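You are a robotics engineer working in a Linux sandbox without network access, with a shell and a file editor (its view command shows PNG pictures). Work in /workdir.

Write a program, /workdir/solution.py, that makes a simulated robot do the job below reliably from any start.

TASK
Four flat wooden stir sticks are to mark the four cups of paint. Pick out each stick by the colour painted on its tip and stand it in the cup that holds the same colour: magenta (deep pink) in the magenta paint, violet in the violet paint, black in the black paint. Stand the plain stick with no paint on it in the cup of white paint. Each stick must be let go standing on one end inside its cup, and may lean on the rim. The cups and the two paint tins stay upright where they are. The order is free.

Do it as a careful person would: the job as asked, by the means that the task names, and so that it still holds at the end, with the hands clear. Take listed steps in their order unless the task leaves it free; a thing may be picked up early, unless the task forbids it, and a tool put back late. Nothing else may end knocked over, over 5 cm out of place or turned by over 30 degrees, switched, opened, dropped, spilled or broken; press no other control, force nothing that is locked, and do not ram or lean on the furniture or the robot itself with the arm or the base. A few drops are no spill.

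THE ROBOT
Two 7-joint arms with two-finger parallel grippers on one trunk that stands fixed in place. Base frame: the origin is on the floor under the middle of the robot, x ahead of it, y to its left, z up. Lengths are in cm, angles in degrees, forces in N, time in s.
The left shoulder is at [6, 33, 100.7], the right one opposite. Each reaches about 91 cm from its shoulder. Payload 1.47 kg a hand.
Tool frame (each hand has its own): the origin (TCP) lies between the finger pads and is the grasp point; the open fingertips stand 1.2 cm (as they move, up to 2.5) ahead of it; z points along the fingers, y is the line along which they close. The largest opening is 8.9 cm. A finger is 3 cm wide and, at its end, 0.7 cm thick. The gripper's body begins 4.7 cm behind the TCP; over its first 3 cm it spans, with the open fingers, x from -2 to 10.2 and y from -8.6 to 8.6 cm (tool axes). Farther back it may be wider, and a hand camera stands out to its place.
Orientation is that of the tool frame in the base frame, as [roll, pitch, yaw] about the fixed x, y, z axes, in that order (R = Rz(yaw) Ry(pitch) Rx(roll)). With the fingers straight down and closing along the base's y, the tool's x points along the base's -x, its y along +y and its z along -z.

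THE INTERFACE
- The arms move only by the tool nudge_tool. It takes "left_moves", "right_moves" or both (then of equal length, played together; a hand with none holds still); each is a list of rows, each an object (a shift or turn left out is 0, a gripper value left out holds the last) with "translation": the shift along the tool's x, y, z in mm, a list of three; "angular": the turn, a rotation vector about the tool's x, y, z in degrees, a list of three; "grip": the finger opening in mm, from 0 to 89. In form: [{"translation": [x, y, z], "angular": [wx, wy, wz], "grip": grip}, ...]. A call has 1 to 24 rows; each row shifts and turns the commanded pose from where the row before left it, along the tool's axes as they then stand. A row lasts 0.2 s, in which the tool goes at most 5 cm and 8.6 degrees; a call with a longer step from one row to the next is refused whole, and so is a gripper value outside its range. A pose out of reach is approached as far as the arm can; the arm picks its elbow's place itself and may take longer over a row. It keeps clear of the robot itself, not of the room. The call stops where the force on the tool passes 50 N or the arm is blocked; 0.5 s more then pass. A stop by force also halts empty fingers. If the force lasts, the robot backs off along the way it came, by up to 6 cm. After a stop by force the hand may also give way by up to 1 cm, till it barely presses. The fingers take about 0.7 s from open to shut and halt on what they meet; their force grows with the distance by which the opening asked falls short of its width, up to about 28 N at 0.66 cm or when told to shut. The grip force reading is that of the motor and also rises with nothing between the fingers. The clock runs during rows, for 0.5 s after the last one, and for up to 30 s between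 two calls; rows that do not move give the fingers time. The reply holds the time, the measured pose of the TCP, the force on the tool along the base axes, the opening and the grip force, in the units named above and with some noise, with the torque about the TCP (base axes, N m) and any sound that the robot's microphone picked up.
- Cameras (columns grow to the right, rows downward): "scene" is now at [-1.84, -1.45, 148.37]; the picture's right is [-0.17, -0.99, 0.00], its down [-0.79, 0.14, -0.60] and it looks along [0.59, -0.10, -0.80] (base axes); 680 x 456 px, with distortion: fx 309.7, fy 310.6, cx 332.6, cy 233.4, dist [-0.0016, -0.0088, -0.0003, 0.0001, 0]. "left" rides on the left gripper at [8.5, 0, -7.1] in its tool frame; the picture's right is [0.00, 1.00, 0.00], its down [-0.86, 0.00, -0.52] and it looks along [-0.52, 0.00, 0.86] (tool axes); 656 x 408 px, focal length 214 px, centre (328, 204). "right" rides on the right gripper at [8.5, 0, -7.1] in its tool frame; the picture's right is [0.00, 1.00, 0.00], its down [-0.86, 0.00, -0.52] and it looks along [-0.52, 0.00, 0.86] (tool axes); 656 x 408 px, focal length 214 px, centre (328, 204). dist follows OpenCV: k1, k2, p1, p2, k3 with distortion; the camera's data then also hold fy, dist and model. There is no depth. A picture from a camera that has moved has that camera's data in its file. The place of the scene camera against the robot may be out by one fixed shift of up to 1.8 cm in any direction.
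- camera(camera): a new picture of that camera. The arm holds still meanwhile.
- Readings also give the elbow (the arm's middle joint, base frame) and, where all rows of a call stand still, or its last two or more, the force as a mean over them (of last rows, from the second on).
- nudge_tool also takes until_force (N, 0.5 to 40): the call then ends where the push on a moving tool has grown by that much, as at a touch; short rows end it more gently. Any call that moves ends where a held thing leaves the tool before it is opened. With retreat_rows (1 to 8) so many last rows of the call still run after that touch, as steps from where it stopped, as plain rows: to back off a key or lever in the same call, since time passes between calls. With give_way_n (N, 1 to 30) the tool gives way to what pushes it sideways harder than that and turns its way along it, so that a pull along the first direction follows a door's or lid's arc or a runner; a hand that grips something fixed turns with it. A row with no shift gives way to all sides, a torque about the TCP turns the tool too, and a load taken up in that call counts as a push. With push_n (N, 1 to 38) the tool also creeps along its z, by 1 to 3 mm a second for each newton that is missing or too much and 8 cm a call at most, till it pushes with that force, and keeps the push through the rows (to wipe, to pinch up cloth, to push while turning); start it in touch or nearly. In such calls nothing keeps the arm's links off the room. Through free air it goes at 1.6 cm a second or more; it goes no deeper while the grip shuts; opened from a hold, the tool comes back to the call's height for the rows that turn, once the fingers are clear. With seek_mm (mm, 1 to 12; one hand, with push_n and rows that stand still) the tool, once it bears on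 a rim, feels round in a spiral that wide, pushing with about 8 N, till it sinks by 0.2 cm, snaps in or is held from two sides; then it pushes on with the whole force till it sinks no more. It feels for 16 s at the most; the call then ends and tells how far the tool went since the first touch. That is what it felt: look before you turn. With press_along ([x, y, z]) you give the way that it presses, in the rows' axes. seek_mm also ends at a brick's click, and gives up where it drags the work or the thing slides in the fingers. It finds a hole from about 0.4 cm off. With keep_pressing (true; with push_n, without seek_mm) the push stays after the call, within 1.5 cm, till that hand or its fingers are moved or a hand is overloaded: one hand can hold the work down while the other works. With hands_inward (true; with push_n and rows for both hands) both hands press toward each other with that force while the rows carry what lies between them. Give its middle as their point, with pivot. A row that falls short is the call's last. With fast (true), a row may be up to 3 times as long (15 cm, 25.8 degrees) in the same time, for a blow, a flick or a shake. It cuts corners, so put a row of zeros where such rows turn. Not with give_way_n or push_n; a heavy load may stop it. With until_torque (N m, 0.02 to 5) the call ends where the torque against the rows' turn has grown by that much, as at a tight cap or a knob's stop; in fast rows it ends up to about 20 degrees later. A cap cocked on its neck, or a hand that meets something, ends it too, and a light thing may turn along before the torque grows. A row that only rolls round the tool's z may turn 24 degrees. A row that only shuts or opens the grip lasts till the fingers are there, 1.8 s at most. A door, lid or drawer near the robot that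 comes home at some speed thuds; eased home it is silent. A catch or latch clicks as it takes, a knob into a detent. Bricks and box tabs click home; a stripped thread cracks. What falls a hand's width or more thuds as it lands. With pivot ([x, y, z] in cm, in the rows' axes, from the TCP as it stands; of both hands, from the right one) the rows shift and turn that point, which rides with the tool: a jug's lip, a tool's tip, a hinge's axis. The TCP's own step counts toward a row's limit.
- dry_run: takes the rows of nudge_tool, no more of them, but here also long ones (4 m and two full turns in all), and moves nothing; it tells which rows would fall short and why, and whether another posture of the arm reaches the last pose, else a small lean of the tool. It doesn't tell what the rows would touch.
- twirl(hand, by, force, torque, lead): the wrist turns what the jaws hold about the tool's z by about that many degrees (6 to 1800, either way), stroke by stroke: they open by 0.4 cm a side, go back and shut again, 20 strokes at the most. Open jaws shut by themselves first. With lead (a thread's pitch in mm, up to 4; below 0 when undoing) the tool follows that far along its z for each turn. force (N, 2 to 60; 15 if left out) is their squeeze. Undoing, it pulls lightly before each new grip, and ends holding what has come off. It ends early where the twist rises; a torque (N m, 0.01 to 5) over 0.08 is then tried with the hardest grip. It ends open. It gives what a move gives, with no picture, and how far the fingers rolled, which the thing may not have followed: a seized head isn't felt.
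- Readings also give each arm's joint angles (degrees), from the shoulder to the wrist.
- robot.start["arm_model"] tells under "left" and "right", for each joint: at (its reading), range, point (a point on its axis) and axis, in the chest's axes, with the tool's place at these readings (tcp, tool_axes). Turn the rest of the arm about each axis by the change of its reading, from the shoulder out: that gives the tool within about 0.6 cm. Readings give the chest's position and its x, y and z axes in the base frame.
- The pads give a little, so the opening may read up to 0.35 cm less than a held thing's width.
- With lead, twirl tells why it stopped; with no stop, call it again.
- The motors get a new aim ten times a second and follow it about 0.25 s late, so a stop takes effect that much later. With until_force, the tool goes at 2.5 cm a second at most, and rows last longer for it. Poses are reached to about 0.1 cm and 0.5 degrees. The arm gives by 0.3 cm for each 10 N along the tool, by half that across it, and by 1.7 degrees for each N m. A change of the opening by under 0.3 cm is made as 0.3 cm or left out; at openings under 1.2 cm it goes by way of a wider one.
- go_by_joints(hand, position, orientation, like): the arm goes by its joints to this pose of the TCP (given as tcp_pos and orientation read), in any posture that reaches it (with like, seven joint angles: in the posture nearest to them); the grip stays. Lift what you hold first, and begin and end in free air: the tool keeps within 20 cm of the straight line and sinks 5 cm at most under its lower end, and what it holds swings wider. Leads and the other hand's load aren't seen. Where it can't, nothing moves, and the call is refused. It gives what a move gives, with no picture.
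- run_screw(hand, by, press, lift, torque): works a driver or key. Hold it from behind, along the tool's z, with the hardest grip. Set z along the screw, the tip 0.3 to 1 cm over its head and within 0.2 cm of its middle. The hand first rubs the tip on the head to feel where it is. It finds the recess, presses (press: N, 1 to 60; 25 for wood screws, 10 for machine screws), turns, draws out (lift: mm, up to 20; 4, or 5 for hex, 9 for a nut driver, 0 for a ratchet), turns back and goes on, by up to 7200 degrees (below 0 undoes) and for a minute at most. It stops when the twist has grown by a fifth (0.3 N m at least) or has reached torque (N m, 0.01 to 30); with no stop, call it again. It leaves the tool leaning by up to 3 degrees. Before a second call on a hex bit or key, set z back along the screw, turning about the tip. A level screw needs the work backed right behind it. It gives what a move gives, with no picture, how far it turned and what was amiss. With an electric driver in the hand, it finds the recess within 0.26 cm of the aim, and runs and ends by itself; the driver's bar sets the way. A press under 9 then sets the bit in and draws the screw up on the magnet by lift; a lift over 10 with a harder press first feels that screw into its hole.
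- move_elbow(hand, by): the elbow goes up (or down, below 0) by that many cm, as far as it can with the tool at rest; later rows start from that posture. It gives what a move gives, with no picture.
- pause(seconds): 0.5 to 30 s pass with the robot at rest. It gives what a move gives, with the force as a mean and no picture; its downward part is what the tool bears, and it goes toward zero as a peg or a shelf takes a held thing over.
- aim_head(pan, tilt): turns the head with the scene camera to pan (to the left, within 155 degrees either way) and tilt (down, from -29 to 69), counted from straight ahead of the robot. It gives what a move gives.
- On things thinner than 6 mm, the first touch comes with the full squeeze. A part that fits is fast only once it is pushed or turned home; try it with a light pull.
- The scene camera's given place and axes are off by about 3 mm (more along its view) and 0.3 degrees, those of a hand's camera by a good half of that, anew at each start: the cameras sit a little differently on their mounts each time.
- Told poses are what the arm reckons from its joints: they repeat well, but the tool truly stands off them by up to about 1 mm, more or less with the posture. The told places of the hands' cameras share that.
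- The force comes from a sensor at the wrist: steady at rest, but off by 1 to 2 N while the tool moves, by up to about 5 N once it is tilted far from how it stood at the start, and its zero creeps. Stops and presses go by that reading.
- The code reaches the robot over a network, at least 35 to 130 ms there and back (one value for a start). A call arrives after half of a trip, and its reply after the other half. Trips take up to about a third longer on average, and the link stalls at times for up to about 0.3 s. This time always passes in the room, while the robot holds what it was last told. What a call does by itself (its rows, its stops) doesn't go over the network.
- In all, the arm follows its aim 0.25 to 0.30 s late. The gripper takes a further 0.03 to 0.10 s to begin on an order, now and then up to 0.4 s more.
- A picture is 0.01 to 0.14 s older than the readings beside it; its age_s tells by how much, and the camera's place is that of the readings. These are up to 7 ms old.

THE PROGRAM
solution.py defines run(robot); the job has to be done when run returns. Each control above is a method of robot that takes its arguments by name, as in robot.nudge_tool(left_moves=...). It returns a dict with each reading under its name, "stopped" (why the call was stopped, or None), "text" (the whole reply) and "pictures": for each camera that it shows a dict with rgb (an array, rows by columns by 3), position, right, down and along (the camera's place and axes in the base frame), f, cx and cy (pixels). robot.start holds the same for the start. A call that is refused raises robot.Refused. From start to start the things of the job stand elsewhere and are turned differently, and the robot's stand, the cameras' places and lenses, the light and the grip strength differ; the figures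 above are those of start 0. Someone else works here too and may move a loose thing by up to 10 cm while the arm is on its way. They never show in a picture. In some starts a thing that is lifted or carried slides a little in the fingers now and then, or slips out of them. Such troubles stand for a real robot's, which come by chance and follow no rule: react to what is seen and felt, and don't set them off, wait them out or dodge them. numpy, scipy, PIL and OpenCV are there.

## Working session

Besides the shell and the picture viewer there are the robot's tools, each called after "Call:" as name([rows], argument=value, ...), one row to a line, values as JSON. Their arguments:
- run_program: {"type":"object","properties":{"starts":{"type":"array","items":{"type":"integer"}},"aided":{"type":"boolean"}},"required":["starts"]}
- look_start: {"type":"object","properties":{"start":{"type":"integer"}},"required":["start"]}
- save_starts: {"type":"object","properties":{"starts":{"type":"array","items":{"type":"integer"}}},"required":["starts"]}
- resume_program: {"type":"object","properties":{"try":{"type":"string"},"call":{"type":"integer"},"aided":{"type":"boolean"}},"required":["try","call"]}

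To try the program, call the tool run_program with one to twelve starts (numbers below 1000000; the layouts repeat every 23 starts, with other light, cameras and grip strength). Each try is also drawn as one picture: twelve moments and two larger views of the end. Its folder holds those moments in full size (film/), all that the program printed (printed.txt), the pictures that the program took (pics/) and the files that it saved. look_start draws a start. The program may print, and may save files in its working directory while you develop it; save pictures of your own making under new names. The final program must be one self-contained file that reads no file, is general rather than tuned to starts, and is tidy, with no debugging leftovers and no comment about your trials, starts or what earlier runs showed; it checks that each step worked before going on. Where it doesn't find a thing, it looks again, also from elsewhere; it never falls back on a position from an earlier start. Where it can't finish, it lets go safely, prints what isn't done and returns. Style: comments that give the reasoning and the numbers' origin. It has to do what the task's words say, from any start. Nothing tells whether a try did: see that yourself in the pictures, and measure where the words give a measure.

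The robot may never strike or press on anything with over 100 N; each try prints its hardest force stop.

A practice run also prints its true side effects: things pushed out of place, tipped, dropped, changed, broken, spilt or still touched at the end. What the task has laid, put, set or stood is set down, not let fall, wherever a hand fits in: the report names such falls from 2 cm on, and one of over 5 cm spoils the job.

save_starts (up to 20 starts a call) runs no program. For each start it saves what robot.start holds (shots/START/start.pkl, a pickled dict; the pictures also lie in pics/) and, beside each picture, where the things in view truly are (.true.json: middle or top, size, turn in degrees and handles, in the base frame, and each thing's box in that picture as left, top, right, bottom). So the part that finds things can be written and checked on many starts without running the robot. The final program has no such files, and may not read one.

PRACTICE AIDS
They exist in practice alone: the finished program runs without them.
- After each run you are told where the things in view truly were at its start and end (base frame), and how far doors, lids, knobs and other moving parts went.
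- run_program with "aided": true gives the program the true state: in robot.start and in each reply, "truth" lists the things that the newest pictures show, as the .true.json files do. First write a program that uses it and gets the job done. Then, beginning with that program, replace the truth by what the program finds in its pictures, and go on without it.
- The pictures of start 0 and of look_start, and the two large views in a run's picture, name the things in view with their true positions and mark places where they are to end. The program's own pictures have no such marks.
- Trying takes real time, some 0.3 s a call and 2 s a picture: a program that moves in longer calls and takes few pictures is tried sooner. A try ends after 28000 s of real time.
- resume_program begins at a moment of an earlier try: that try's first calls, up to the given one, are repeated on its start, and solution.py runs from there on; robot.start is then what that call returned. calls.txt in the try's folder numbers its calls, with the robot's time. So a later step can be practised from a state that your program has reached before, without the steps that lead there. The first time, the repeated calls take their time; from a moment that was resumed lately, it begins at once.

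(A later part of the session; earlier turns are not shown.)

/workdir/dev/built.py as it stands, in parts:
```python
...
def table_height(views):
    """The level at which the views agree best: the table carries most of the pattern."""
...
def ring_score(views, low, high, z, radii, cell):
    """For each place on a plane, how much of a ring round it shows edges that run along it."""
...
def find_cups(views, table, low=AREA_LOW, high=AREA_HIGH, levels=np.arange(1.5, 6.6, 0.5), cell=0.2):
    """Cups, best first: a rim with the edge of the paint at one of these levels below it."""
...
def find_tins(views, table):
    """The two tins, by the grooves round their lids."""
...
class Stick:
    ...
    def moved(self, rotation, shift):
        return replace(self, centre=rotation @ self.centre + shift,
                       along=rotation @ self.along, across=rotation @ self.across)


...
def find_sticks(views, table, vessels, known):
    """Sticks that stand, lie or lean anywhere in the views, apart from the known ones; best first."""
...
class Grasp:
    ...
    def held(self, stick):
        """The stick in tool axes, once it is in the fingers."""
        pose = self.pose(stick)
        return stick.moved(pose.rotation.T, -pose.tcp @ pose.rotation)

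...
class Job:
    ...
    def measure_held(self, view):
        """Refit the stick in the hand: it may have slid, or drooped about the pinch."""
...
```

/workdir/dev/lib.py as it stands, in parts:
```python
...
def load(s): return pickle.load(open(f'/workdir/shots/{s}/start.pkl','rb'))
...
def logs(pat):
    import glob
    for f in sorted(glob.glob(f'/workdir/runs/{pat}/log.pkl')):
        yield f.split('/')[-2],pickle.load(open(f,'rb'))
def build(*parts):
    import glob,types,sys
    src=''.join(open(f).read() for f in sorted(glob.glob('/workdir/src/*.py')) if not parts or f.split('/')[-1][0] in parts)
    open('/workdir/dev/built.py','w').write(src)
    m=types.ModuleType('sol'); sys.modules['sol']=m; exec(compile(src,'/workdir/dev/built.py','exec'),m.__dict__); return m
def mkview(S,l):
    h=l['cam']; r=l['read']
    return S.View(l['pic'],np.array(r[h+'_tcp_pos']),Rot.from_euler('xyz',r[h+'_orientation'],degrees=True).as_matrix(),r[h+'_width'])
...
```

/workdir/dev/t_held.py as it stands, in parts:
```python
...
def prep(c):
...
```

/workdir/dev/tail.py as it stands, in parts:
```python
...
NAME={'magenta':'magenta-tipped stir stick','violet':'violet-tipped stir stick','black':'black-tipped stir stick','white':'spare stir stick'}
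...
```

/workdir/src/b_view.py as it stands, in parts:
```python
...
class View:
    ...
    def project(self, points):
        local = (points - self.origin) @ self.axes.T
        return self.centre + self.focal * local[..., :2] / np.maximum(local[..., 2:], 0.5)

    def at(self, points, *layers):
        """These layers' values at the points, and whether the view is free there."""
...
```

View /workdir/start0/pics/000_scene.png

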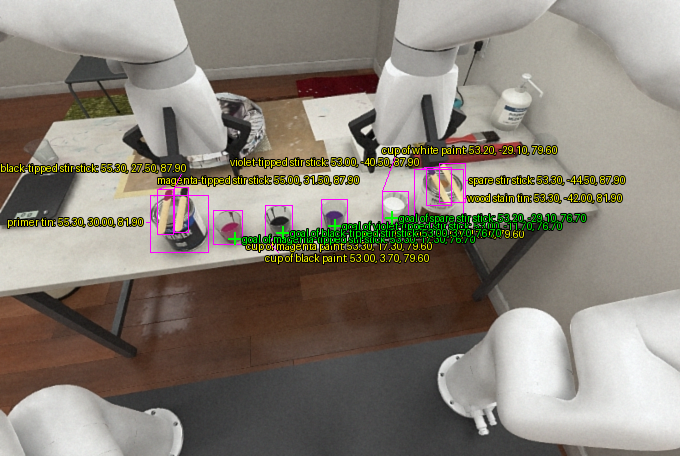

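```bash
cd /workdir && ls runs/010_start1 runs/010_start1/film; grep -v '^$' runs/010_start11/printed.txt | cut -c1-230 | head -120
```

```text
runs/010_start1:
calls.txt
film
film.png
log.pkl
pics
printed.txt
solution.py

runs/010_start1/film:
00_0s.png
01_29s.png
02_50s.png
03_75s.png
04_98s.png
05_118s.png
06_144s.png
07_171s.png
08_207s.png
09_270s.png
10_317s.png
11_356s.png
SURVEY 3 table 76.6 tins [ 55. -47.] [57.  24.6] cups ('violet', array([ 55.2, -13.8]), 2.5) ('black', array([50.2, -3.6]), 3.0) ('white', array([ 47. , -28.2]), 5.0) ('magenta', array([46.4,  8.6]), 2.5) placed set() decoys 0
     magenta sc 0.81 c [56.55 25.97 88.16] yaw -0.1 rise 0.7  ERR [-0.15 -0.13  0.26] true yaw 0.0 tilt 0
     violet sc 0.81 c [ 54.79 -45.92  87.75] yaw -0.8 rise -0.8  ERR [ 0.09 -0.02 -0.15] true yaw 0.0 tilt 0
     black sc 0.85 c [57.04 21.95 88.18] yaw 0.4 rise -0.8  ERR [ 0.04 -0.15  0.28] true yaw 0.0 tilt 0
     white sc 0.83 c [ 55.07 -49.83  87.88] yaw -0.7 rise -1.1  ERR [ 0.07  0.07 -0.02] true yaw 0.0 tilt 0
  azimuth right 0
GRASP violet right Grasp(end=-1, slant=46, inset=1.8, deep=True, opening=3.3)
  stick 4 violet sc 0.79 c [ 54.55 -45.86  87.75] yaw 0.5 rise 0.0  ERR [-0.15  0.04 -0.15] true yaw 0.0 tilt 0
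  stick 5 violet sc 0.84 c [ 54.63 -45.81  87.72] yaw 0.5 rise 0.0  ERR [-0.07  0.09 -0.18] true yaw 0.0 tilt 0
  azimuth right 0
  held 6 tool [ 3.9  -0.02  7.64] slant 25.4 violet sc 0.75 c [ 55.32 -13.8   97.65] yaw -0.1 rise -78.3  ERR [-1.48 -0.   -0.25] true yaw 0.0 tilt 66
  cup 6 violet [ 55.4 -13.7  76.6] ERR [0.2 0.1]
  held 7 tool [ 4.   -0.03  7.82] slant 24.8 violet sc 0.79 c [ 57.53 -13.68  91.28] yaw 0.9 rise -58.2  ERR [-1.17  0.02 -0.92] true yaw 1.0 tilt 45
  cup 7 violet [ 55.3 -13.7  76.6] ERR [0.1 0.1]
  cup 8 violet [ 55.2 -13.8  76.6] ERR [0. 0.]
   t=62.0 right move step 0.05 touch 1.0->True at [ 47.87 -13.84  91.63] err [0.06 0.01 1.99] az 0 pitch 82 q=[ 19  -3   7 131  -4  45  29] el=[9.29, -31.19, 130.22] F=[-0.2, -0.3, 0.2] w=1.8
  cup 9 violet [ 55.2 -13.8  76.6] ERR [0.1 0. ]
STOOD 10 violet sc 0.74 c [ 53.81 -13.67  82.98] yaw 2.0 rise -57.4  ERR [-1.29  0.03 -0.22] true yaw 1.0 tilt 0
  azimuth left 0
GRASP black left Grasp(end=-1, slant=46, inset=1.8, deep=True, opening=3.3)
  stick 11 black sc 0.85 c [56.98 21.97 88.18] yaw 0.4 rise 0.0  ERR [-0.02 -0.13  0.28] true yaw 0.0 tilt 0
  stick 12 black sc 0.85 c [56.89 22.   88.25] yaw -0.0 rise 0.0  ERR [-0.11 -0.1   0.35] true yaw 0.0 tilt 0
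   ! move stopped in row 3 (left hand): the held thing left the tool; the commanded pose is now the measured one pic 12
Looking again: stopped in row 3 (left hand): the held thing left the tool; the commanded pose is now the measured one.
SURVEY 16 table 76.6 tins [ 55.  -47.2] [57.  24.6] cups ('violet', array([ 55.2, -13.8]), 2.5) ('black', array([50.2, -3.6]), 3.0) ('white', array([ 47. , -28.2]), 5.0) ('magenta', array([46.2,  8.6]), 2.5) placed set() decoys 0
     magenta sc 0.83 c [56.55 26.   88.28] yaw 0.4 rise -0.4  ERR [-0.15 -0.1   0.38] true yaw 0.0 tilt 0
     white sc 0.83 c [ 55.08 -49.83  87.83] yaw -0.5 rise -0.3  ERR [ 0.08  0.07 -0.07] true yaw 0.0 tilt 0
     violet sc 0.74 c [ 54.84 -13.75  83.58] yaw 1.3 rise 0.2  ERR [-0.26 -0.05  0.38] true yaw 1.0 tilt 0
     black sc 0.85 c [56.82 21.99 88.24] yaw 0.2 rise 0.5  ERR [ 0.02 -0.11  0.34] true yaw 0.0 tilt 0
   ! choose_grasp no grasp on the white stick has room and reach pic 16
Looking again: no grasp on the white stick has room and reach.
SURVEY 20 table 76.6 tins [ 55.  -47.2] [57.  24.6] cups ('violet', array([ 55. , -13.8]), 2.5) ('black', array([50.2, -3.6]), 3.0) ('white', array([ 47. , -28.4]), 5.0) ('magenta', array([46.2,  8.6]), 2.5) placed set() decoys 0
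     magenta sc 0.82 c [56.51 26.05 88.09] yaw 0.1 rise 0.4  ERR [-0.19 -0.05  0.19] true yaw 0.0 tilt 0
     white sc 0.81 c [ 55.   -49.87  87.75] yaw -0.3 rise -0.1  ERR [ 0.    0.03 -0.15] true yaw 0.0 tilt 0
     violet sc 0.75 c [ 54.84 -13.75  83.53] yaw 1.2 rise -0.0  ERR [-0.26 -0.05  0.33] true yaw 1.0 tilt 0
     black sc 0.84 c [56.79 21.99 88.22] yaw 0.5 rise -0.2  ERR [-0.01 -0.11  0.32] true yaw 0.0 tilt 0
  azimuth left 0
GRASP magenta left Grasp(end=-1, slant=46, inset=1.8, deep=True, opening=3.3)
  stick 21 magenta sc 0.84 c [56.48 26.05 88.09] yaw 0.2 rise 0.0  ERR [-0.22 -0.05  0.19] true yaw 0.0 tilt 0
  stick 22 magenta sc 0.76 c [56.48 26.05 88.23] yaw -0.0 rise 0.0  ERR [-0.22 -0.05  0.33] true yaw 0.0 tilt 0
  azimuth left 0
  held 23 tool [ 6.45 -0.02  7.75] slant 41.1 magenta sc 0.66 c [48.75  8.64 97.02] yaw 1.0 rise -62.5  ERR [ 0.65 -0.06 -0.98] true yaw 1.0 tilt 58
  cup 23 magenta [46.6  8.5 76.6] ERR [ 0.4 -0.3]
  held 24 tool [4.82 0.05 7.89] slant 26.4 magenta sc 0.79 c [47.11  8.47 91.48] yaw 1.4 rise -72.2  ERR [-0.89 -0.13 -0.92] true yaw 1.0 tilt 53
  cup 24 magenta [46.5  8.5 76.6] ERR [ 0.3 -0.3]
  cup 25 magenta [46.2  8.6 76.6] ERR [ 0.  -0.2]
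   t=165.3 left move step 0.05 touch 1.0->False at [38.41  8.64 89.81] err [0.22 0.02 0.05] az 0 pitch 84 q=[ 18 -11  20 141   0  44  38] el=[4.89, 31.4, 130.38] F=[-0.4, 0.7, 0.6] w=1.8
  cup 26 magenta [46.3  8.6 76.6] ERR [ 0.1 -0.2]
STOOD 27 magenta sc 0.79 c [44.5   8.59 83.93] yaw 0.2 rise -56.2  ERR [-0.8  -0.11  0.73] true yaw 0.0 tilt 0
  azimuth left 0
GRASP black left Grasp(end=-1, slant=46, inset=1.8, deep=True, opening=3.3)
  stick 28 black sc 0.85 c [56.78 21.97 88.25] yaw 0.5 rise 0.0  ERR [-0.02 -0.13  0.35] true yaw 0.0 tilt 0
  stick 29 black sc 0.85 c [56.79 22.04 88.19] yaw 0.5 rise 0.0  ERR [-0.01 -0.06  0.29] true yaw 0.0 tilt 0
   ! move stopped in row 5 (left hand): the held thing left the tool; the commanded pose is now the measured one pic 29
Looking again: stopped in row 5 (left hand): the held thing left the tool; the commanded pose is now the measured one.
SURVEY 33 table 76.6 tins [ 55.  -47.2] [57.  24.6] cups ('violet', array([ 55.2, -13.8]), 2.5) ('black', array([50.2, -3.6]), 3.0) ('white', array([ 47. , -28.2]), 5.0) ('magenta', array([46.2,  8.6]), 2.5) placed set() decoys 0
     white sc 0.83 c [ 55.07 -49.86  87.8 ] yaw -0.2 rise -0.3  ERR [ 0.07  0.04 -0.1 ] true yaw 0.0 tilt 0
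     violet sc 0.77 c [ 54.85 -13.76  83.57] yaw 1.2 rise 0.1  ERR [-0.25 -0.06  0.37] true yaw 1.0 tilt 0
     magenta sc 0.76 c [45.15  8.66 83.48] yaw -0.1 rise 0.6  ERR [-0.15 -0.04  0.28] true yaw 0.0 tilt 0
     black sc 0.84 c [56.39 21.72 88.2 ] yaw -4.9 rise -0.2  ERR [-0.01 -0.08  0.3 ] true yaw -5.0 tilt 0
   ! choose_grasp no grasp on the white stick has room and reach pic 33
Looking again: no grasp on the white stick has room and reach.
SURVEY 37 table 76.6 tins [ 55. -47.] [57.  24.4] cups ('violet', array([ 55.2, -13.8]), 2.5) ('black', array([50.2, -3.6]), 3.0) ('white', array([ 47. , -28.2]), 5.0) ('magenta', array([46.2,  8.6]), 2.5) placed set() decoys 0
     white sc 0.83 c [ 55.06 -49.84  87.82] yaw -0.1 rise 0.1  ERR [ 0.06  0.06 -0.08] true yaw 0.0 tilt 0
     violet sc 0.73 c [ 54.84 -13.74  83.6 ] yaw 1.1 rise 0.1  ERR [-0.26 -0.04  0.4 ] true yaw 1.0 tilt 0
     magenta sc 0.84 c [45.07  8.64 83.48] yaw -0.1 rise 0.8  ERR [-0.23 -0.06  0.28] true yaw 0.0 tilt 0
     black sc 0.83 c [56.39 21.68 88.22] yaw -4.6 rise -0.1  ERR [-0.01 -0.12  0.32] true yaw -5.0 tilt 0
  azimuth left 0
GRASP magenta left Grasp(end=-1, slant=46, inset=1.8, deep=True, opening=3.3)
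  stick 38 magenta sc 0.81 c [45.07  8.6  83.55] yaw 0.1 rise 0.0  ERR [-0.23 -0.1   0.35] true yaw 0.0 tilt 0
  stick 39 magenta sc 0.82 c [45.01  8.61 83.48] yaw -0.0 rise 0.0  ERR [-0.29 -0.09  0.28] true yaw 0.0 tilt 0
  azimuth left 0
  held 40 tool [ 6.02 -0.13  7.47] slant 44.3 magenta sc 0.62 c [48.41  8.76 97.43] yaw 3.2 rise -59.0  ERR [ 0.21 -0.04 -0.67] true yaw 2.0 tilt 57
  cup 40 magenta [46.5  8.5 76.6] ERR [ 0.3 -0.3]
  held 41 tool [ 5.6  -0.12  6.42] slant 47.3 magenta sc 0.67 c [48.38  8.21 92.52] yaw 2.1 rise -54.5  ERR [ 0.08 -0.09  0.42] true yaw 2.0 tilt 56
  cup 41 magenta [46.5  8.5 76.6] ERR [ 0.3 -0.3]
  cup 42 magenta [46.4  8.6 76.6] ERR [ 0.2 -0.2]
   t=268.6 left move step 0.05 touch 1.0->True at [40.16  8.3  90.85] err [-0.08 -0.07  0.79] az 0 pitch 105 q=[  9   5  24 120   6  68  30] el=[12.79, 29.81, 129.5] F=[-0.1, 0.9, 0.8] w=1.8
  cup 43 magenta [46.5  8.6 76.6] ERR [ 0.3 -0.2]
STOOD 44 magenta sc 0.76 c [44.14  8.42 82.96] yaw -0.9 rise -52.2  ERR [ 0.44 -0.08  0.56] true yaw 2.0 tilt 52
  azimuth right 0
GRASP violet right Grasp(end=-1, slant=46, inset=1.8, deep=True, opening=3.3)
  stick 45 violet sc 0.72 c [ 54.85 -13.73  83.5 ] yaw 1.5 rise 0.0  ERR [-0.25 -0.03  0.3 ] true yaw 1.0 tilt 0
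  stick 46 violet sc 0.84 c [ 54.92 -13.62  83.13] yaw 1.7 rise 0.0  ERR [-0.18  0.08 -0.07] true yaw 1.0 tilt 0
  azimuth right 0
  held 47 tool [ 4.32 -0.01  7.31] slant 30.3 violet sc 0.75 c [ 55.81 -13.74  97.89] yaw 0.2 rise -73.6  ERR [-1.59 -0.04 -0.51] true yaw 0.0 tilt 59
  cup 47 violet [ 55.3 -13.7  76.6] ERR [0.2 0.1]
  held 48 tool [4.45 0.01 7.65] slant 29.6 violet sc 0.83 c [ 57.62 -13.77  91.05] yaw 1.5 rise -58.0  ERR [-1.28 -0.07 -1.25] true yaw 0.0 tilt 43
  cup 48 violet [ 55.3 -13.7  76.6] ERR [0.2 0.1]
  cup 49 violet [ 55.1 -13.8  76.6] ERR [0. 0.]
   t=315.8 right move step 0.05 touch 1.0->True at [ 47.93 -13.83  91.7 ] err [0.04 0.   1.85] az 0 pitch 87 q=[  7   0  18 126  -2  51  26] el=[10.7, -30.78, 130.0] F=[-0.4, 0.0, -0.3] w=1.8
  cup 50 violet [ 55.1 -13.8  76.6] ERR [0. 0.]
STOOD 51 violet sc 0.74 c [ 53.88 -13.7   82.7 ] yaw 2.0 rise -56.2  ERR [-1.02 -0.   -0.5 ] true yaw 1.0 tilt 0
  azimuth left 0
GRASP black left Grasp(end=-1, slant=46, inset=1.8, deep=True, opening=3.3)
  stick 52 black sc 0.84 c [56.28 21.7  88.24] yaw -4.5 rise 0.0  ERR [-0.12 -0.1   0.34] true yaw -5.0 tilt 0
  stick 53 black sc 0.85 c [56.21 21.7  88.28] yaw -5.1 rise 0.0  ERR [-0.19 -0.1   0.38] true yaw -5.0 tilt 0
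   ! move stopped in row 3 (left hand): the held thing left the tool; the commanded pose is now the measured one pic 53
Looking again: stopped in row 3 (left hand): the held thing left the tool; the commanded pose is now the measured one.
   ! move stopped in row 1 (left hand): the held thing left the tool; the commanded pose is now the measured one pic 53
While withdrawing: stopped in row 1 (left hand): the held thing left the tool; the commanded pose is now the measured one.
SURVEY 57 table 76.6 tins [ 55.  -47.4] [57.  24.4] cups ('violet', array([ 55. , -13.8]), 2.5) ('black', array([50.2, -3.6]), 3.0) ('white', array([ 47. , -28.2]), 5.0) ('magenta', array([46.4,  8.6]), 2.5) placed {'magenta'} dec
     white sc 0.83 c [ 55.05 -49.85  87.88] yaw -0.2 rise -0.2  ERR [ 0.05  0.05 -0.02] true yaw 0.0 tilt 0
     magenta sc 0.70 c [43.88  8.43 82.71] yaw 1.1 rise -51.1  ERR [ 0.18 -0.07  0.31] true yaw 2.0 tilt 52
     violet sc 0.75 c [ 54.68 -13.79  83.58] yaw 1.4 rise 0.0  ERR [-0.22 -0.09  0.38] true yaw 1.0 tilt 0
     black sc 0.84 c [56.05 21.58 88.21] yaw -5.5 rise 0.8  ERR [ 0.05 -0.12  0.31] true yaw -5.0 tilt 0
  azimuth right 0
GRASP white right Grasp(end=-1, slant=46, inset=1.8, deep=True, opening=3.3)
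  stick 58 white sc 0.83 c [ 55.07 -49.84  87.88] yaw -0.0 rise 0.0  ERR [ 0.07  0.06 -0.02] true yaw 0.0 tilt 0
  stick 59 white sc 0.86 c [ 55.09 -49.87  87.98] yaw 0.1 rise 0.0  ERR [0.09 0.03 0.08] true yaw 0.0 tilt 0
  azimuth right 0
  held 60 tool [5.41 0.05 6.88] slant 41.6 white sc 0.78 c [ 48.77 -28.19  98.05] yaw 1.3 rise -62.1  ERR [ 0.07 -0.09 -0.25] true yaw 0.0 tilt 61
  cup 60 white [ 47.1 -28.4  76.6] ERR [0.2 0. ]
  held 61 tool [ 5.32 -0.    6.7 ] slant 41.6 white sc 0.79 c [ 49.26 -28.55  91.7 ] yaw 0.5 rise -57.3  ERR [ 0.06 -0.05 -0.1 ] true yaw -1.0 tilt 57
  cup 61 white [ 47.2 -28.4  76.6] ERR [0.3 0. ]
  cup 62 white [ 47.  -28.3  76.6] ERR [0.1 0.1]
   t=405.3 right move step 0.05 touch 1.0->True at [ 40.49 -28.32  90.08] err [0.06 0.03 0.2 ] az 0 pitch 99 q=[ 11 -12  -4 139   1  61   7] el=[5.28, -33.5, 130.5] F=[-0.4, 0.0, -0.1] w=1.8
  cup 63 white [ 47.  -28.4  76.6] ERR [0.1 0. ]
STOOD 64 white sc 0.72 c [ 44.57 -28.32  82.87] yaw -0.9 rise -52.1  ERR [ 0.17 -0.02  0.47] true yaw 0.0 tilt 52
  azimuth right 0
```

```bash
cd /workdir && cat dev/t_reg.py dev/lib.py | head -120; nproc
```

```text
import sys,time; sys.path.insert(0,'/workdir/dev')
from lib import *
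S=build()
def sets(pat,first):
    for run,L in logs(pat):
        idx=[i for i,l in enumerate(L) if l['tag']=='survey' and l['cam']!='scene']
        groups=[idx[k:k+4] for k in range(0,len(idx)-3,4)]
        for g in (groups[:1] if first else groups[1:][::3][:2]): yield run,g,[L[i] for i in g]
first=sys.argv[2]=='first'
for run,g,ls in sets(sys.argv[1],first):
    t0=time.time(); T=tr(ls); V=[mkview(S,l) for l in ls]; tb=S.table_height(V)
    tins=S.find_tins(V,tb); cups=S.find_cups(V,tb)
    o=f'{run[2:]} {g[0]} tb {tb:.1f} tins '+' '.join('%.1f'%min(np.linalg.norm(t.foot[:2]-T[n]['centre'][:2]) for n in T if ' tin' in n) for t in tins)+' cups '
    o+=' '.join('%s%.1f'%(c.paint[0],np.linalg.norm(c.foot[:2]-T[f'cup of {c.paint} paint']['centre'][:2])) for c in cups)+' | '
    for s in S.find_sticks(V,tb,tins+cups,[]):
        e,p=min((np.linalg.norm(s.centre-T[n]['centre']),p) for p,n in NAME.items() if n in T)
        o+=('%s/%s %.2f e%.1f; '%(p[0],(s.paint or '-')[0],s.score,e) if e<2 else 'FALSE %s %.2f %s; '%(s.paint,s.score,s.centre.round(0)))
    print(o,'%.0fs'%(time.time()-t0),flush=True)
import numpy as np, pickle, json, cv2
from scipy.spatial.transform import Rotation as Rot
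def load(s): return pickle.load(open(f'/workdir/shots/{s}/start.pkl','rb'))
def truth(s):
    seen={}
    for c in ['scene','left','right']:
        for t in json.load(open(f'/workdir/shots/{s}/pics/000_{c}.true.json'))['things']: seen[t['name']]=t
    return seen
def ray(p,u,v):
    x=(u-p['cx'])/p['f']; y=(v-p['cy'])/p.get('fy',p['f'])
    return np.array(p['along'])+x*np.array(p['right'])+y*np.array(p['down'])
def onplane(p,u,v,z):
    r=ray(p,u,v); o=np.array(p['position']); return o+r*(z-o[2])/r[2]
def fk(m,q,chest=np.array([0,0,100.7])):
    R=np.eye(3); t=np.zeros(3); pts=[]
    for a,p,q0,qq in zip(m['axis'],m['point'],m['at'],q):
        a=np.array(a); a=a/np.linalg.norm(a); p=np.array(p)
        pts.append(R@p+t+chest)
        r=Rot.from_rotvec(a*np.radians(qq-q0)).as_matrix()
        t=t+R@(p-r@p); R=R@r
    return R@np.array(m['tcp'])+t+chest, R@np.array(m['tool_axes']).T, pts
def proj(p,X):
    d=np.asarray(X,float)-np.array(p['position']); z=d@np.array(p['along'])
    return np.stack([p['cx']+p['f']*(d@np.array(p['right']))/z,p['cy']+p.get('fy',p['f'])*(d@np.array(p['down']))/z],-1)
def logs(pat):
    import glob
    for f in sorted(glob.glob(f'/workdir/runs/{pat}/log.pkl')):
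        yield f.split('/')[-2],pickle.load(open(f,'rb'))
def build(*parts):
    import glob,types,sys
    src=''.join(open(f).read() for f in sorted(glob.glob('/workdir/src/*.py')) if not parts or f.split('/')[-1][0] in parts)
    open('/workdir/dev/built.py','w').write(src)
    m=types.ModuleType('sol'); sys.modules['sol']=m; exec(compile(src,'/workdir/dev/built.py','exec'),m.__dict__); return m
def mkview(S,l):
    h=l['cam']; r=l['read']
    return S.View(l['pic'],np.array(r[h+'_tcp_pos']),Rot.from_euler('xyz',r[h+'_orientation'],degrees=True).as_matrix(),r[h+'_width'])
def tr(ls):
    T={}
    for l in ls:
        for t in l['truth'] or []: T[t['name']]=t
    return T
NAME={'magenta':'magenta-tipped stir stick','violet':'violet-tipped stir stick','black':'black-tipped stir stick','white':'spare stir stick'}
np.set_printoptions(precision=2,suppress=True,linewidth=200)
def sdesc(s): return '%-7s sc %.2f c %s yaw %.1f rise %.1f'%(s.paint,s.score,s.centre,np.degrees(np.arctan2(s.along[1],s.along[0])),np.degrees(np.arcsin(s.along[2])))
2
```

```bash
cd /workdir && cat > dev/t_tab2.py <<'EOF'
import sys,time; sys.path.insert(0,'/workdir/dev')
from lib import *
S=build()
for run,L in logs('0[01][067]*'):
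    idx=[i for i,l in enumerate(L) if l['tag']=='survey' and l['cam']!='scene'][:4]
    if len(idx)<4: continue
    ls=[L[i] for i in idx]; V=[mkview(S,l) for l in ls]; tb=S.table_height(V)
    t0=time.time()
    cups=S.find_cups(V,tb)[:4]
    zs=tb+np.arange(-1.2,1.21,0.1)
    sc=np.array([[S.ring_score(V,c.foot-0.8,c.foot+0.8,z+S.CUP_HEIGHT,[S.CUP_RIM_RADIUS],0.1)[0].max() for z in zs] for c in cups])
    t1=time.time()-t0
    tins=S.find_tins(V,tb)
    st=S.find_sticks(V,tb,tins+cups,[])[:4]
    print(run,'tb %.1f'%tb,'rims %.1f'%zs[sc.sum(0).argmax()],zs[sc.argmax(1)],'sticks',np.array([s.centre[2]-11.9 for s in st]),'mean %.2f'%np.mean([s.centre[2]-11.9 for s in st]),'%.1fs'%t1,flush=True)
EOF
python dev/t_tab2.py
```

```text
006_start0 tb 76.2 rims 76.1 [76.1 76.1 75.8 76.1] sticks [75.75 75.95 76.11 75.81] mean 75.90 3.4s
006_start1 tb 76.0 rims 75.6 [76.  75.6 75.5 75.6] sticks [75.85 75.82 75.56 75.82] mean 75.76 3.5s
006_start3 tb 76.2 rims 75.8 [75.8 75.9 75.8 75.7] sticks [76.14 76.24 76.25 76.21] mean 76.21 3.4s
006_start4 tb 76.4 rims 76.2 [76.2 76.2 76.3 76. ] sticks [76.07 76.05 75.76 75.79] mean 75.92 3.5s
006_start5 tb 76.4 rims 76.2 [75.9 76.2 76.5 76.3] sticks [76.14 75.67 76.14 75.67] mean 75.90 3.5s
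006_start6 tb 76.0 rims 76.0 [75.7 76.  76.  76.1] sticks [75.97 76.01 75.98 76.06] mean 76.00 3.4s
007_start10 tb 76.0 rims 75.8 [75.6 75.8 75.8 75.9] sticks [75.73 75.78 75.68 75.68] mean 75.72 3.5s
007_start7 tb 76.2 rims 76.1 [75.9 76.3 75.7 76.1] sticks [75.8  75.85 75.47 75.47] mean 75.65 3.3s
007_start8 tb 76.2 rims 75.8 [76.5 75.7 75.8 76.1] sticks [75.79 75.79 75.72 75.74] mean 75.76 3.5s
007_start9 tb 76.0 rims 75.3 [74.9 75.4 75.8 75.8] sticks [75.37 75.77 75.41 75.85] mean 75.60 3.4s
010_start1 tb 75.8 rims 75.5 [75.9 75.4 75.5 75.7] sticks [75.81 75.83 75.57 75.81] mean 75.76 3.5s
010_start10 tb 76.0 rims 75.8 [75.6 75.8 75.8 75.8] sticks [75.6  75.66 75.71 75.62] mean 75.64 3.5s
010_start11 tb 76.6 rims 76.4 [76.5 76.6 76.4 76.5] sticks [76.24 76.27 75.89 75.86] mean 76.07 3.7s
010_start2 tb 76.2 rims 76.2 [76.2 76.  76.1 76.2] sticks [76.02 76.01 76.19 76.21] mean 76.11 3.6s
010_start25 tb 76.2 rims 75.7 [76.3 75.8 75.7 75.6] sticks [75.71 75.74 75.8  75.79] mean 75.76 3.6s
010_start3 tb 76.2 rims 75.8 [75.9 75.9 75.8 75.7] sticks [76.19 76.07 76.29 76.26] mean 76.20 3.7s
010_start4 tb 76.4 rims 76.2 [76.2 76.2 76.3 76. ] sticks [76.15 76.14 75.67 75.79] mean 75.93 3.5s
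010_start5 tb 76.4 rims 76.2 [76.2 76.5 75.2 76.2] sticks [76.15 75.66 76.14 75.68] mean 75.91 3.4s
010_start6 tb 76.2 rims 76.0 [76.  75.9 76.1 75.9] sticks [75.97 75.91 75.99 75.92] mean 75.95 3.3s
010_start7 tb 76.2 rims 76.0 [76.1 76.1 75.8 76.1] sticks [75.75 75.79 75.8  75.84] mean 75.80 3.4s
010_start8 tb 76.2 rims 76.0 [76.2 75.7 76.  75.7] sticks [75.79 75.74 75.85 75.72] mean 75.77 3.4s
010_start9 tb 75.8 rims 75.3 [75.4 74.8 76.  75.9] sticks [75.48 75.7  75.47 75.72] mean 75.59 3.5s
```

```bash
cd /workdir && cat dev/t_held.py dev/t_lost.py; python - <<'EOF'
import sys; sys.path.insert(0,'/workdir/dev')
from lib import *
for run,L in logs('010_start5'):
    print([(i,l['tag']) for i,l in enumerate(L)])
EOF
```

```text
import sys; sys.path.insert(0,'/workdir/dev')
from lib import *
import re,os,types
S=build()
def cases():
    if os.path.exists('/tmp/held.pkl'): return pickle.load(open('/tmp/held.pkl','rb'))
    out=[]
    for run,L in list(logs('009_*'))+list(logs('010_*')):
        g=None
        for line in open(f'/workdir/runs/{run}/printed.txt'):
            if line.startswith('GRASP'): paint=line.split()[1]; g=line[line.index('Grasp'):].strip()
            if line.startswith('  held'):
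                i=int(line.split()[1]); t=[t for t in L[i]['truth'] if t['name']==NAME[paint]]
                if t: out.append((run,i,paint,g,L[i],t[0]))
    pickle.dump(out,open('/tmp/held.pkl','wb')); return out
def prep(c):
    run,i,paint,g,l,t=c
    h=l['cam']; r=l['read']; tcp=np.array(r[h+'_tcp_pos']); R=Rot.from_euler('xyz',r[h+'_orientation'],degrees=True).as_matrix()
    gr=eval(g,S.__dict__)
    held=gr.held(S.Stick(np.array([50,0,88.]),np.array([1.,0,0]),np.array([0,1.,0]),paint))
    J=S.Job.__new__(S.Job); J.held=held; J.arm=types.SimpleNamespace(rotation=R,tcp=tcp); J.cups={}; J.tins=[]
    d=S.heading(t['yaw']); 
    if d@R[:,1]*0+d@np.cross(R[:,1],[0,0,1])*-1<0: d=-d
    down=np.cos(np.radians(t['tilt']))*d-np.sin(np.radians(t['tilt']))*S.UP
    return J,mkview(S,l),R,tcp,np.array(t['centre'])+7.5*down,down
if __name__=='__main__':
    E=[]
    for c in cases():
        J,v,R,tcp,tip,down=prep(c)
        try: J.measure_held(v)
        except S.Trouble: print('TROUBLE',c[:3]); continue
        w=J.held.moved(R,tcp); d=w.along*np.sign(-w.along[2]); e=w.centre+7.5*d-tip
        ang=np.degrees(np.arcsin(-d[2]))-c[5]['tilt']
        E.append([*e,ang,w.score])
        if np.abs(e).max()>0.6 or w.score<0.6: print(*c[:3],e,'%.1f sc %.2f'%(ang,w.score))
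    E=np.array(E); print(len(E),'mean',E.mean(0),'sd',E.std(0),'min',E.min(0),'max',E.max(0))
import sys,time; sys.path.insert(0,'/workdir/dev')
from lib import *
S=build()
for run,L in logs('007_*'):
    ls=[l for l in L if l['tag']=='survey'][:4]; V=[mkview(S,l) for l in ls]; tb=S.table_height(V); ves=S.find_tins(V,tb)+S.find_cups(V,tb)
    idx=[i for i,l in enumerate(L) if l['tag']=='lost']
    for k in range(0,len(idx),3):
        ls=[L[i] for i in idx[k:k+3]]; T=tr(ls); V=[mkview(S,l) for l in ls]; o=''; seen=set()
        for s in S.find_sticks(V,tb,ves,[]):
            e,p=min((np.linalg.norm(s.centre-T[n]['centre']),p) for p,n in NAME.items() if n in T)
            if e<2: seen.add(p)
            if e>=2: o+='FALSE %s %.2f %s; '%(s.paint,s.score,s.centre.round(0))
            elif abs(T[NAME[p]]['centre'][2]-87.9)>0.1 or s.score<0.7: o+='%s/%s %.2f e%.1f z%.0f t%d; '%(p[0],(s.paint or '-')[0],s.score,e,s.centre[2],T[NAME[p]]['tilt'])
        print(run[4:],idx[k],o,'MISSED',[(p,T[n]['centre'],T[n]['tilt']) for p,n in NAME.items() if n in T and p not in seen and abs(T[n]['centre'][2]-87.9)>0.1],flush=True)
[(0, 'survey'), (1, 'survey'), (2, 'survey'), (3, 'survey'), (4, 'pick'), (5, 'pick'), (6, 'measure'), (7, 'measure'), (8, 'check_cup'), (9, 'check_cup'), (10, 'stand'), (11, 'pick'), (12, 'pick'), (13, 'measure'), (14, 'measure'), (15, 'check_cup'), (16, 'check_cup'), (17, 'stand'), (18, 'pick'), (19, 'pick'), (20, 'measure'), (21, 'measure'), (22, 'check_cup'), (23, 'check_cup'), (24, 'stand'), (25, 'pick'), (26, 'pick'), (27, 'measure'), (28, 'measure'), (29, 'check_cup'), (30, 'check_cup'), (31, 'stand'), (32, 'survey'), (33, 'survey'), (34, 'survey'), (35, 'survey'), (36, 'pick'), (37, 'pick'), (38, 'measure'), (39, 'measure'), (40, 'check_cup'), (41, 'check_cup'),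 (42, 'stand'), (43, 'pick'), (44, 'pick'), (45, 'measure'), (46, 'measure'), (47, 'check_cup'), (48, 'check_cup'), (49, 'stand'), (50, 'survey'), (51, 'survey'), (52, 'survey'), (53, 'survey')]
```

```bash
cd /workdir && cat > dev/t_held3.py <<'EOF'
import sys; sys.path.insert(0,'/workdir/dev')
from t_held import *
def cases3():
    if os.path.exists('/tmp/held3.pkl'): return pickle.load(open('/tmp/held3.pkl','rb'))
    out=[]
    for run,L in list(logs('009_*'))+list(logs('010_*')):
        g=None
        for line in open(f'/workdir/runs/{run}/printed.txt'):
            if line.startswith('GRASP'): paint=line.split()[1]; g=line[line.index('Grasp'):].strip()
            if line.startswith('  held'):
                i=int(line.split()[1])
                if i+1<len(L) and L[i+1]['tag']=='check_cup':
                    ts=[[t for t in L[k]['truth'] if t['name']==NAME[paint]] for k in (i,i+1)]
                    if all(ts): out.append([(run,k,paint,g,L[k],t[0]) for k,t in zip((i,i+1),ts)])
    pickle.dump(out,open('/tmp/held3.pkl','wb')); return out
E=[]
for c0,c in cases3():
    J,v,R,tcp,tip,down=prep(c0); J.measure_held(v); h=J.held
    J,v,R,tcp,tip,down=prep(c); J.held=h
    try: J.measure_held(v)
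    except S.Trouble: print('TROUBLE',c[:3]); continue
    w=J.held.moved(R,tcp); d=w.along*np.sign(-w.along[2]); e=w.centre+7.5*d-tip
    ang=np.degrees(np.arcsin(-d[2]))-c[5]['tilt']
    E.append([*e,ang,w.score])
    if np.abs(e).max()>0.6 or w.score<0.6: print(*c[:3],e,'%.1f sc %.2f'%(ang,w.score))
E=np.array(E); print(len(E),'mean',E.mean(0),'sd',E.std(0),'min',E.min(0),'max',E.max(0))
EOF
python dev/t_held3.py
```

```text
010_start10 8 black [1.01 0.23 0.51] -3.1 sc 0.79
010_start2 33 black [ 1.05 -0.02  0.74] -4.4 sc 0.81
010_start7 40 black [ 0.69 -0.08  0.43] -4.0 sc 0.80
88 mean [ 0.09  0.02  0.02 -0.4   0.86] sd [0.22 0.14 0.23 1.03 0.03] min [-0.23 -0.33 -0.58 -4.37  0.75] max [1.05 0.3  0.74 2.95 0.9 ]
```

```bash
cd /workdir && cat > /tmp/x.py <<'EOF'
import sys; sys.path.insert(0,'/workdir/dev')
from t_held import *
C=pickle.load(open('/tmp/held3.pkl','rb'))
ims=[]
for c0,c in C:
    dt=c[5]['tilt']-c0[5]['tilt']
    if abs(dt)>1 or (c[0],c[1]) in (('010_start10',8),('010_start2',33),('010_start7',40)):
        J,v,R,tcp,tip,down=prep(c0); J.measure_held(v); h=J.held
        J,v,R,tcp,tip,down=prep(c); J.held=h; J.measure_held(v)
        sl=lambda h: np.degrees(np.arctan(h.along[0]/h.along[2]))
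        print(c[:3],c0[5]['tilt'],c[5]['tilt'],'slant %.1f %.1f'%(sl(h),sl(J.held)),h.score,J.held.score)
        if (c[0],c[1]) in (('010_start10',8),('010_start2',33),('010_start7',40)):
            im=c[4]['pic']['rgb'].copy(); im=cv2.resize(im,None,fx=4,fy=4,interpolation=cv2.INTER_CUBIC)
            for hh,col in ((h,(0,255,0)),(J.held,(255,0,0))):
                w=hh.moved(R,tcp); P=np.array([w.at(a,b) for a,b in ((-7.5,-.9),(7.5,-.9),(7.5,.9),(-7.5,.9))])
                cv2.polylines(im,[np.round((v.project(P)+0.5)*4).astype(np.int32)],True,col,1)
            ims.append(im[4*90:4*290,4*268:4*388])
cv2.imwrite('/workdir/dev/m1.png',np.hstack(ims)[...,::-1])
EOF
python /tmp/x.py
```

```text
('010_start1', 22, 'magenta') 60 62 slant 46.1 46.1 0.8976078461380066 0.8477601054105632
('010_start10', 8, 'black') 57 56 slant 45.7 49.8 0.8163001793800793 0.7871813915315301
('010_start10', 15, 'violet') 43 40 slant 46.6 46.3 0.880859505269666 0.880471081782913
('010_start10', 29, 'magenta') 38 36 slant 45.6 45.9 0.8968898200351472 0.8897632005358646
('010_start10', 40, 'magenta') 54 43 slant 47.3 46.3 0.907905243475133 0.888233250731639
('010_start10', 69, 'magenta') 57 60 slant 46.7 46.9 0.9018116099908057 0.8638942205952688
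('010_start11', 25, 'magenta') 53 38 slant 45.7 45.8 0.9033314041481613 0.9017488012016066
('010_start11', 42, 'magenta') 56 59 slant 46.2 46.2 0.8957428165157649 0.8732785456104342
('010_start11', 69, 'violet') 58 43 slant 46.7 46.7 0.8915372116934167 0.8860110240893379
('010_start11', 87, 'violet') 58 43 slant 46.0 46.0 0.8923728698026271 0.8880580325115748
('010_start11', 123, 'violet') 58 41 slant 46.4 46.5 0.8930371971959657 0.8818135120747777
('010_start2', 19, 'white') 57 61 slant 46.3 46.3 0.8572245099213941 0.8677723786763744
('010_start2', 26, 'magenta') 41 38 slant 47.5 47.4 0.8811374897615711 0.8903946120810375
('010_start2', 33, 'black') 58 58 slant 43.9 47.9 0.8368179341079097 0.8143856614038788
('010_start2', 58, 'violet') 58 42 slant 46.0 45.8 0.8926211988137196 0.9011039151042537
('010_start2', 69, 'magenta') 42 39 slant 42.0 41.6 0.8718594853682097 0.8605381911518917
('010_start25', 15, 'violet') 59 61 slant 46.4 46.8 0.8918451303535619 0.867061884912603
('010_start25', 22, 'white') 59 54 slant 43.6 43.2 0.8561116699445738 0.8694821187603333
('010_start3', 8, 'black') 47 60 slant 38.4 38.9 0.8550426391178788 0.8127642289180677
('010_start3', 22, 'magenta') 59 42 slant 44.3 44.2 0.8970736330863411 0.8718631653437761
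('010_start3', 40, 'magenta') 39 37 slant 46.5 47.1 0.8700849788877795 0.8617064473384913
('010_start3', 51, 'magenta') 44 40 slant 42.5 41.6 0.8742555627067827 0.8591649899719978
('010_start4', 8, 'violet') 58 37 slant 46.5 45.8 0.8916192200439713 0.8982521871171029
('010_start4', 51, 'violet') 58 37 slant 45.6 45.3 0.8956069790042718 0.9001716828125702
('010_start4', 87, 'violet') 54 37 slant 45.5 45.7 0.9000778535016463 0.9004438331376048
('010_start4', 123, 'violet') 53 36 slant 45.0 45.0 0.8985055099902394 0.9003735901335521
('010_start5', 8, 'violet') 58 43 slant 46.2 46.0 0.8982397754768837 0.8977969945811427
('010_start5', 29, 'magenta') 58 42 slant 45.9 46.0 0.8966208846291055 0.9047858709034713
('010_start6', 15, 'violet') 58 43 slant 46.0 46.2 0.889236476699764 0.9004481357682914
('010_start6', 47, 'violet') 57 42 slant 45.9 46.2 0.8927882342280979 0.8998021722025757
('010_start6', 58, 'violet') 58 61 slant 46.3 46.2 0.8889070924486228 0.8712582200645824
('010_start7', 15, 'violet') 59 62 slant 46.7 47.3 0.89790274780975 0.8561476037171909
('010_start7', 29, 'white') 57 59 slant 32.9 32.3 0.8478434052854503 0.8682568995217567
('010_start7', 40, 'black') 57 57 slant 45.4 49.7 0.6741351034821844 0.8022018717369673
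('010_start8', 8, 'violet') 61 64 slant 46.4 46.1 0.89286578773849 0.8399140702948925
('010_start9', 22, 'magenta') 39 37 slant 46.4 46.6 0.9014034611203801 0.8993083252130694
('010_start9', 29, 'white') 55 53 slant 45.0 44.8 0.8516716224715112 0.8486741306167515
('010_start9', 40, 'magenta') 56 58 slant 46.9 47.0 0.9042353691839136 0.8667636567329005
```

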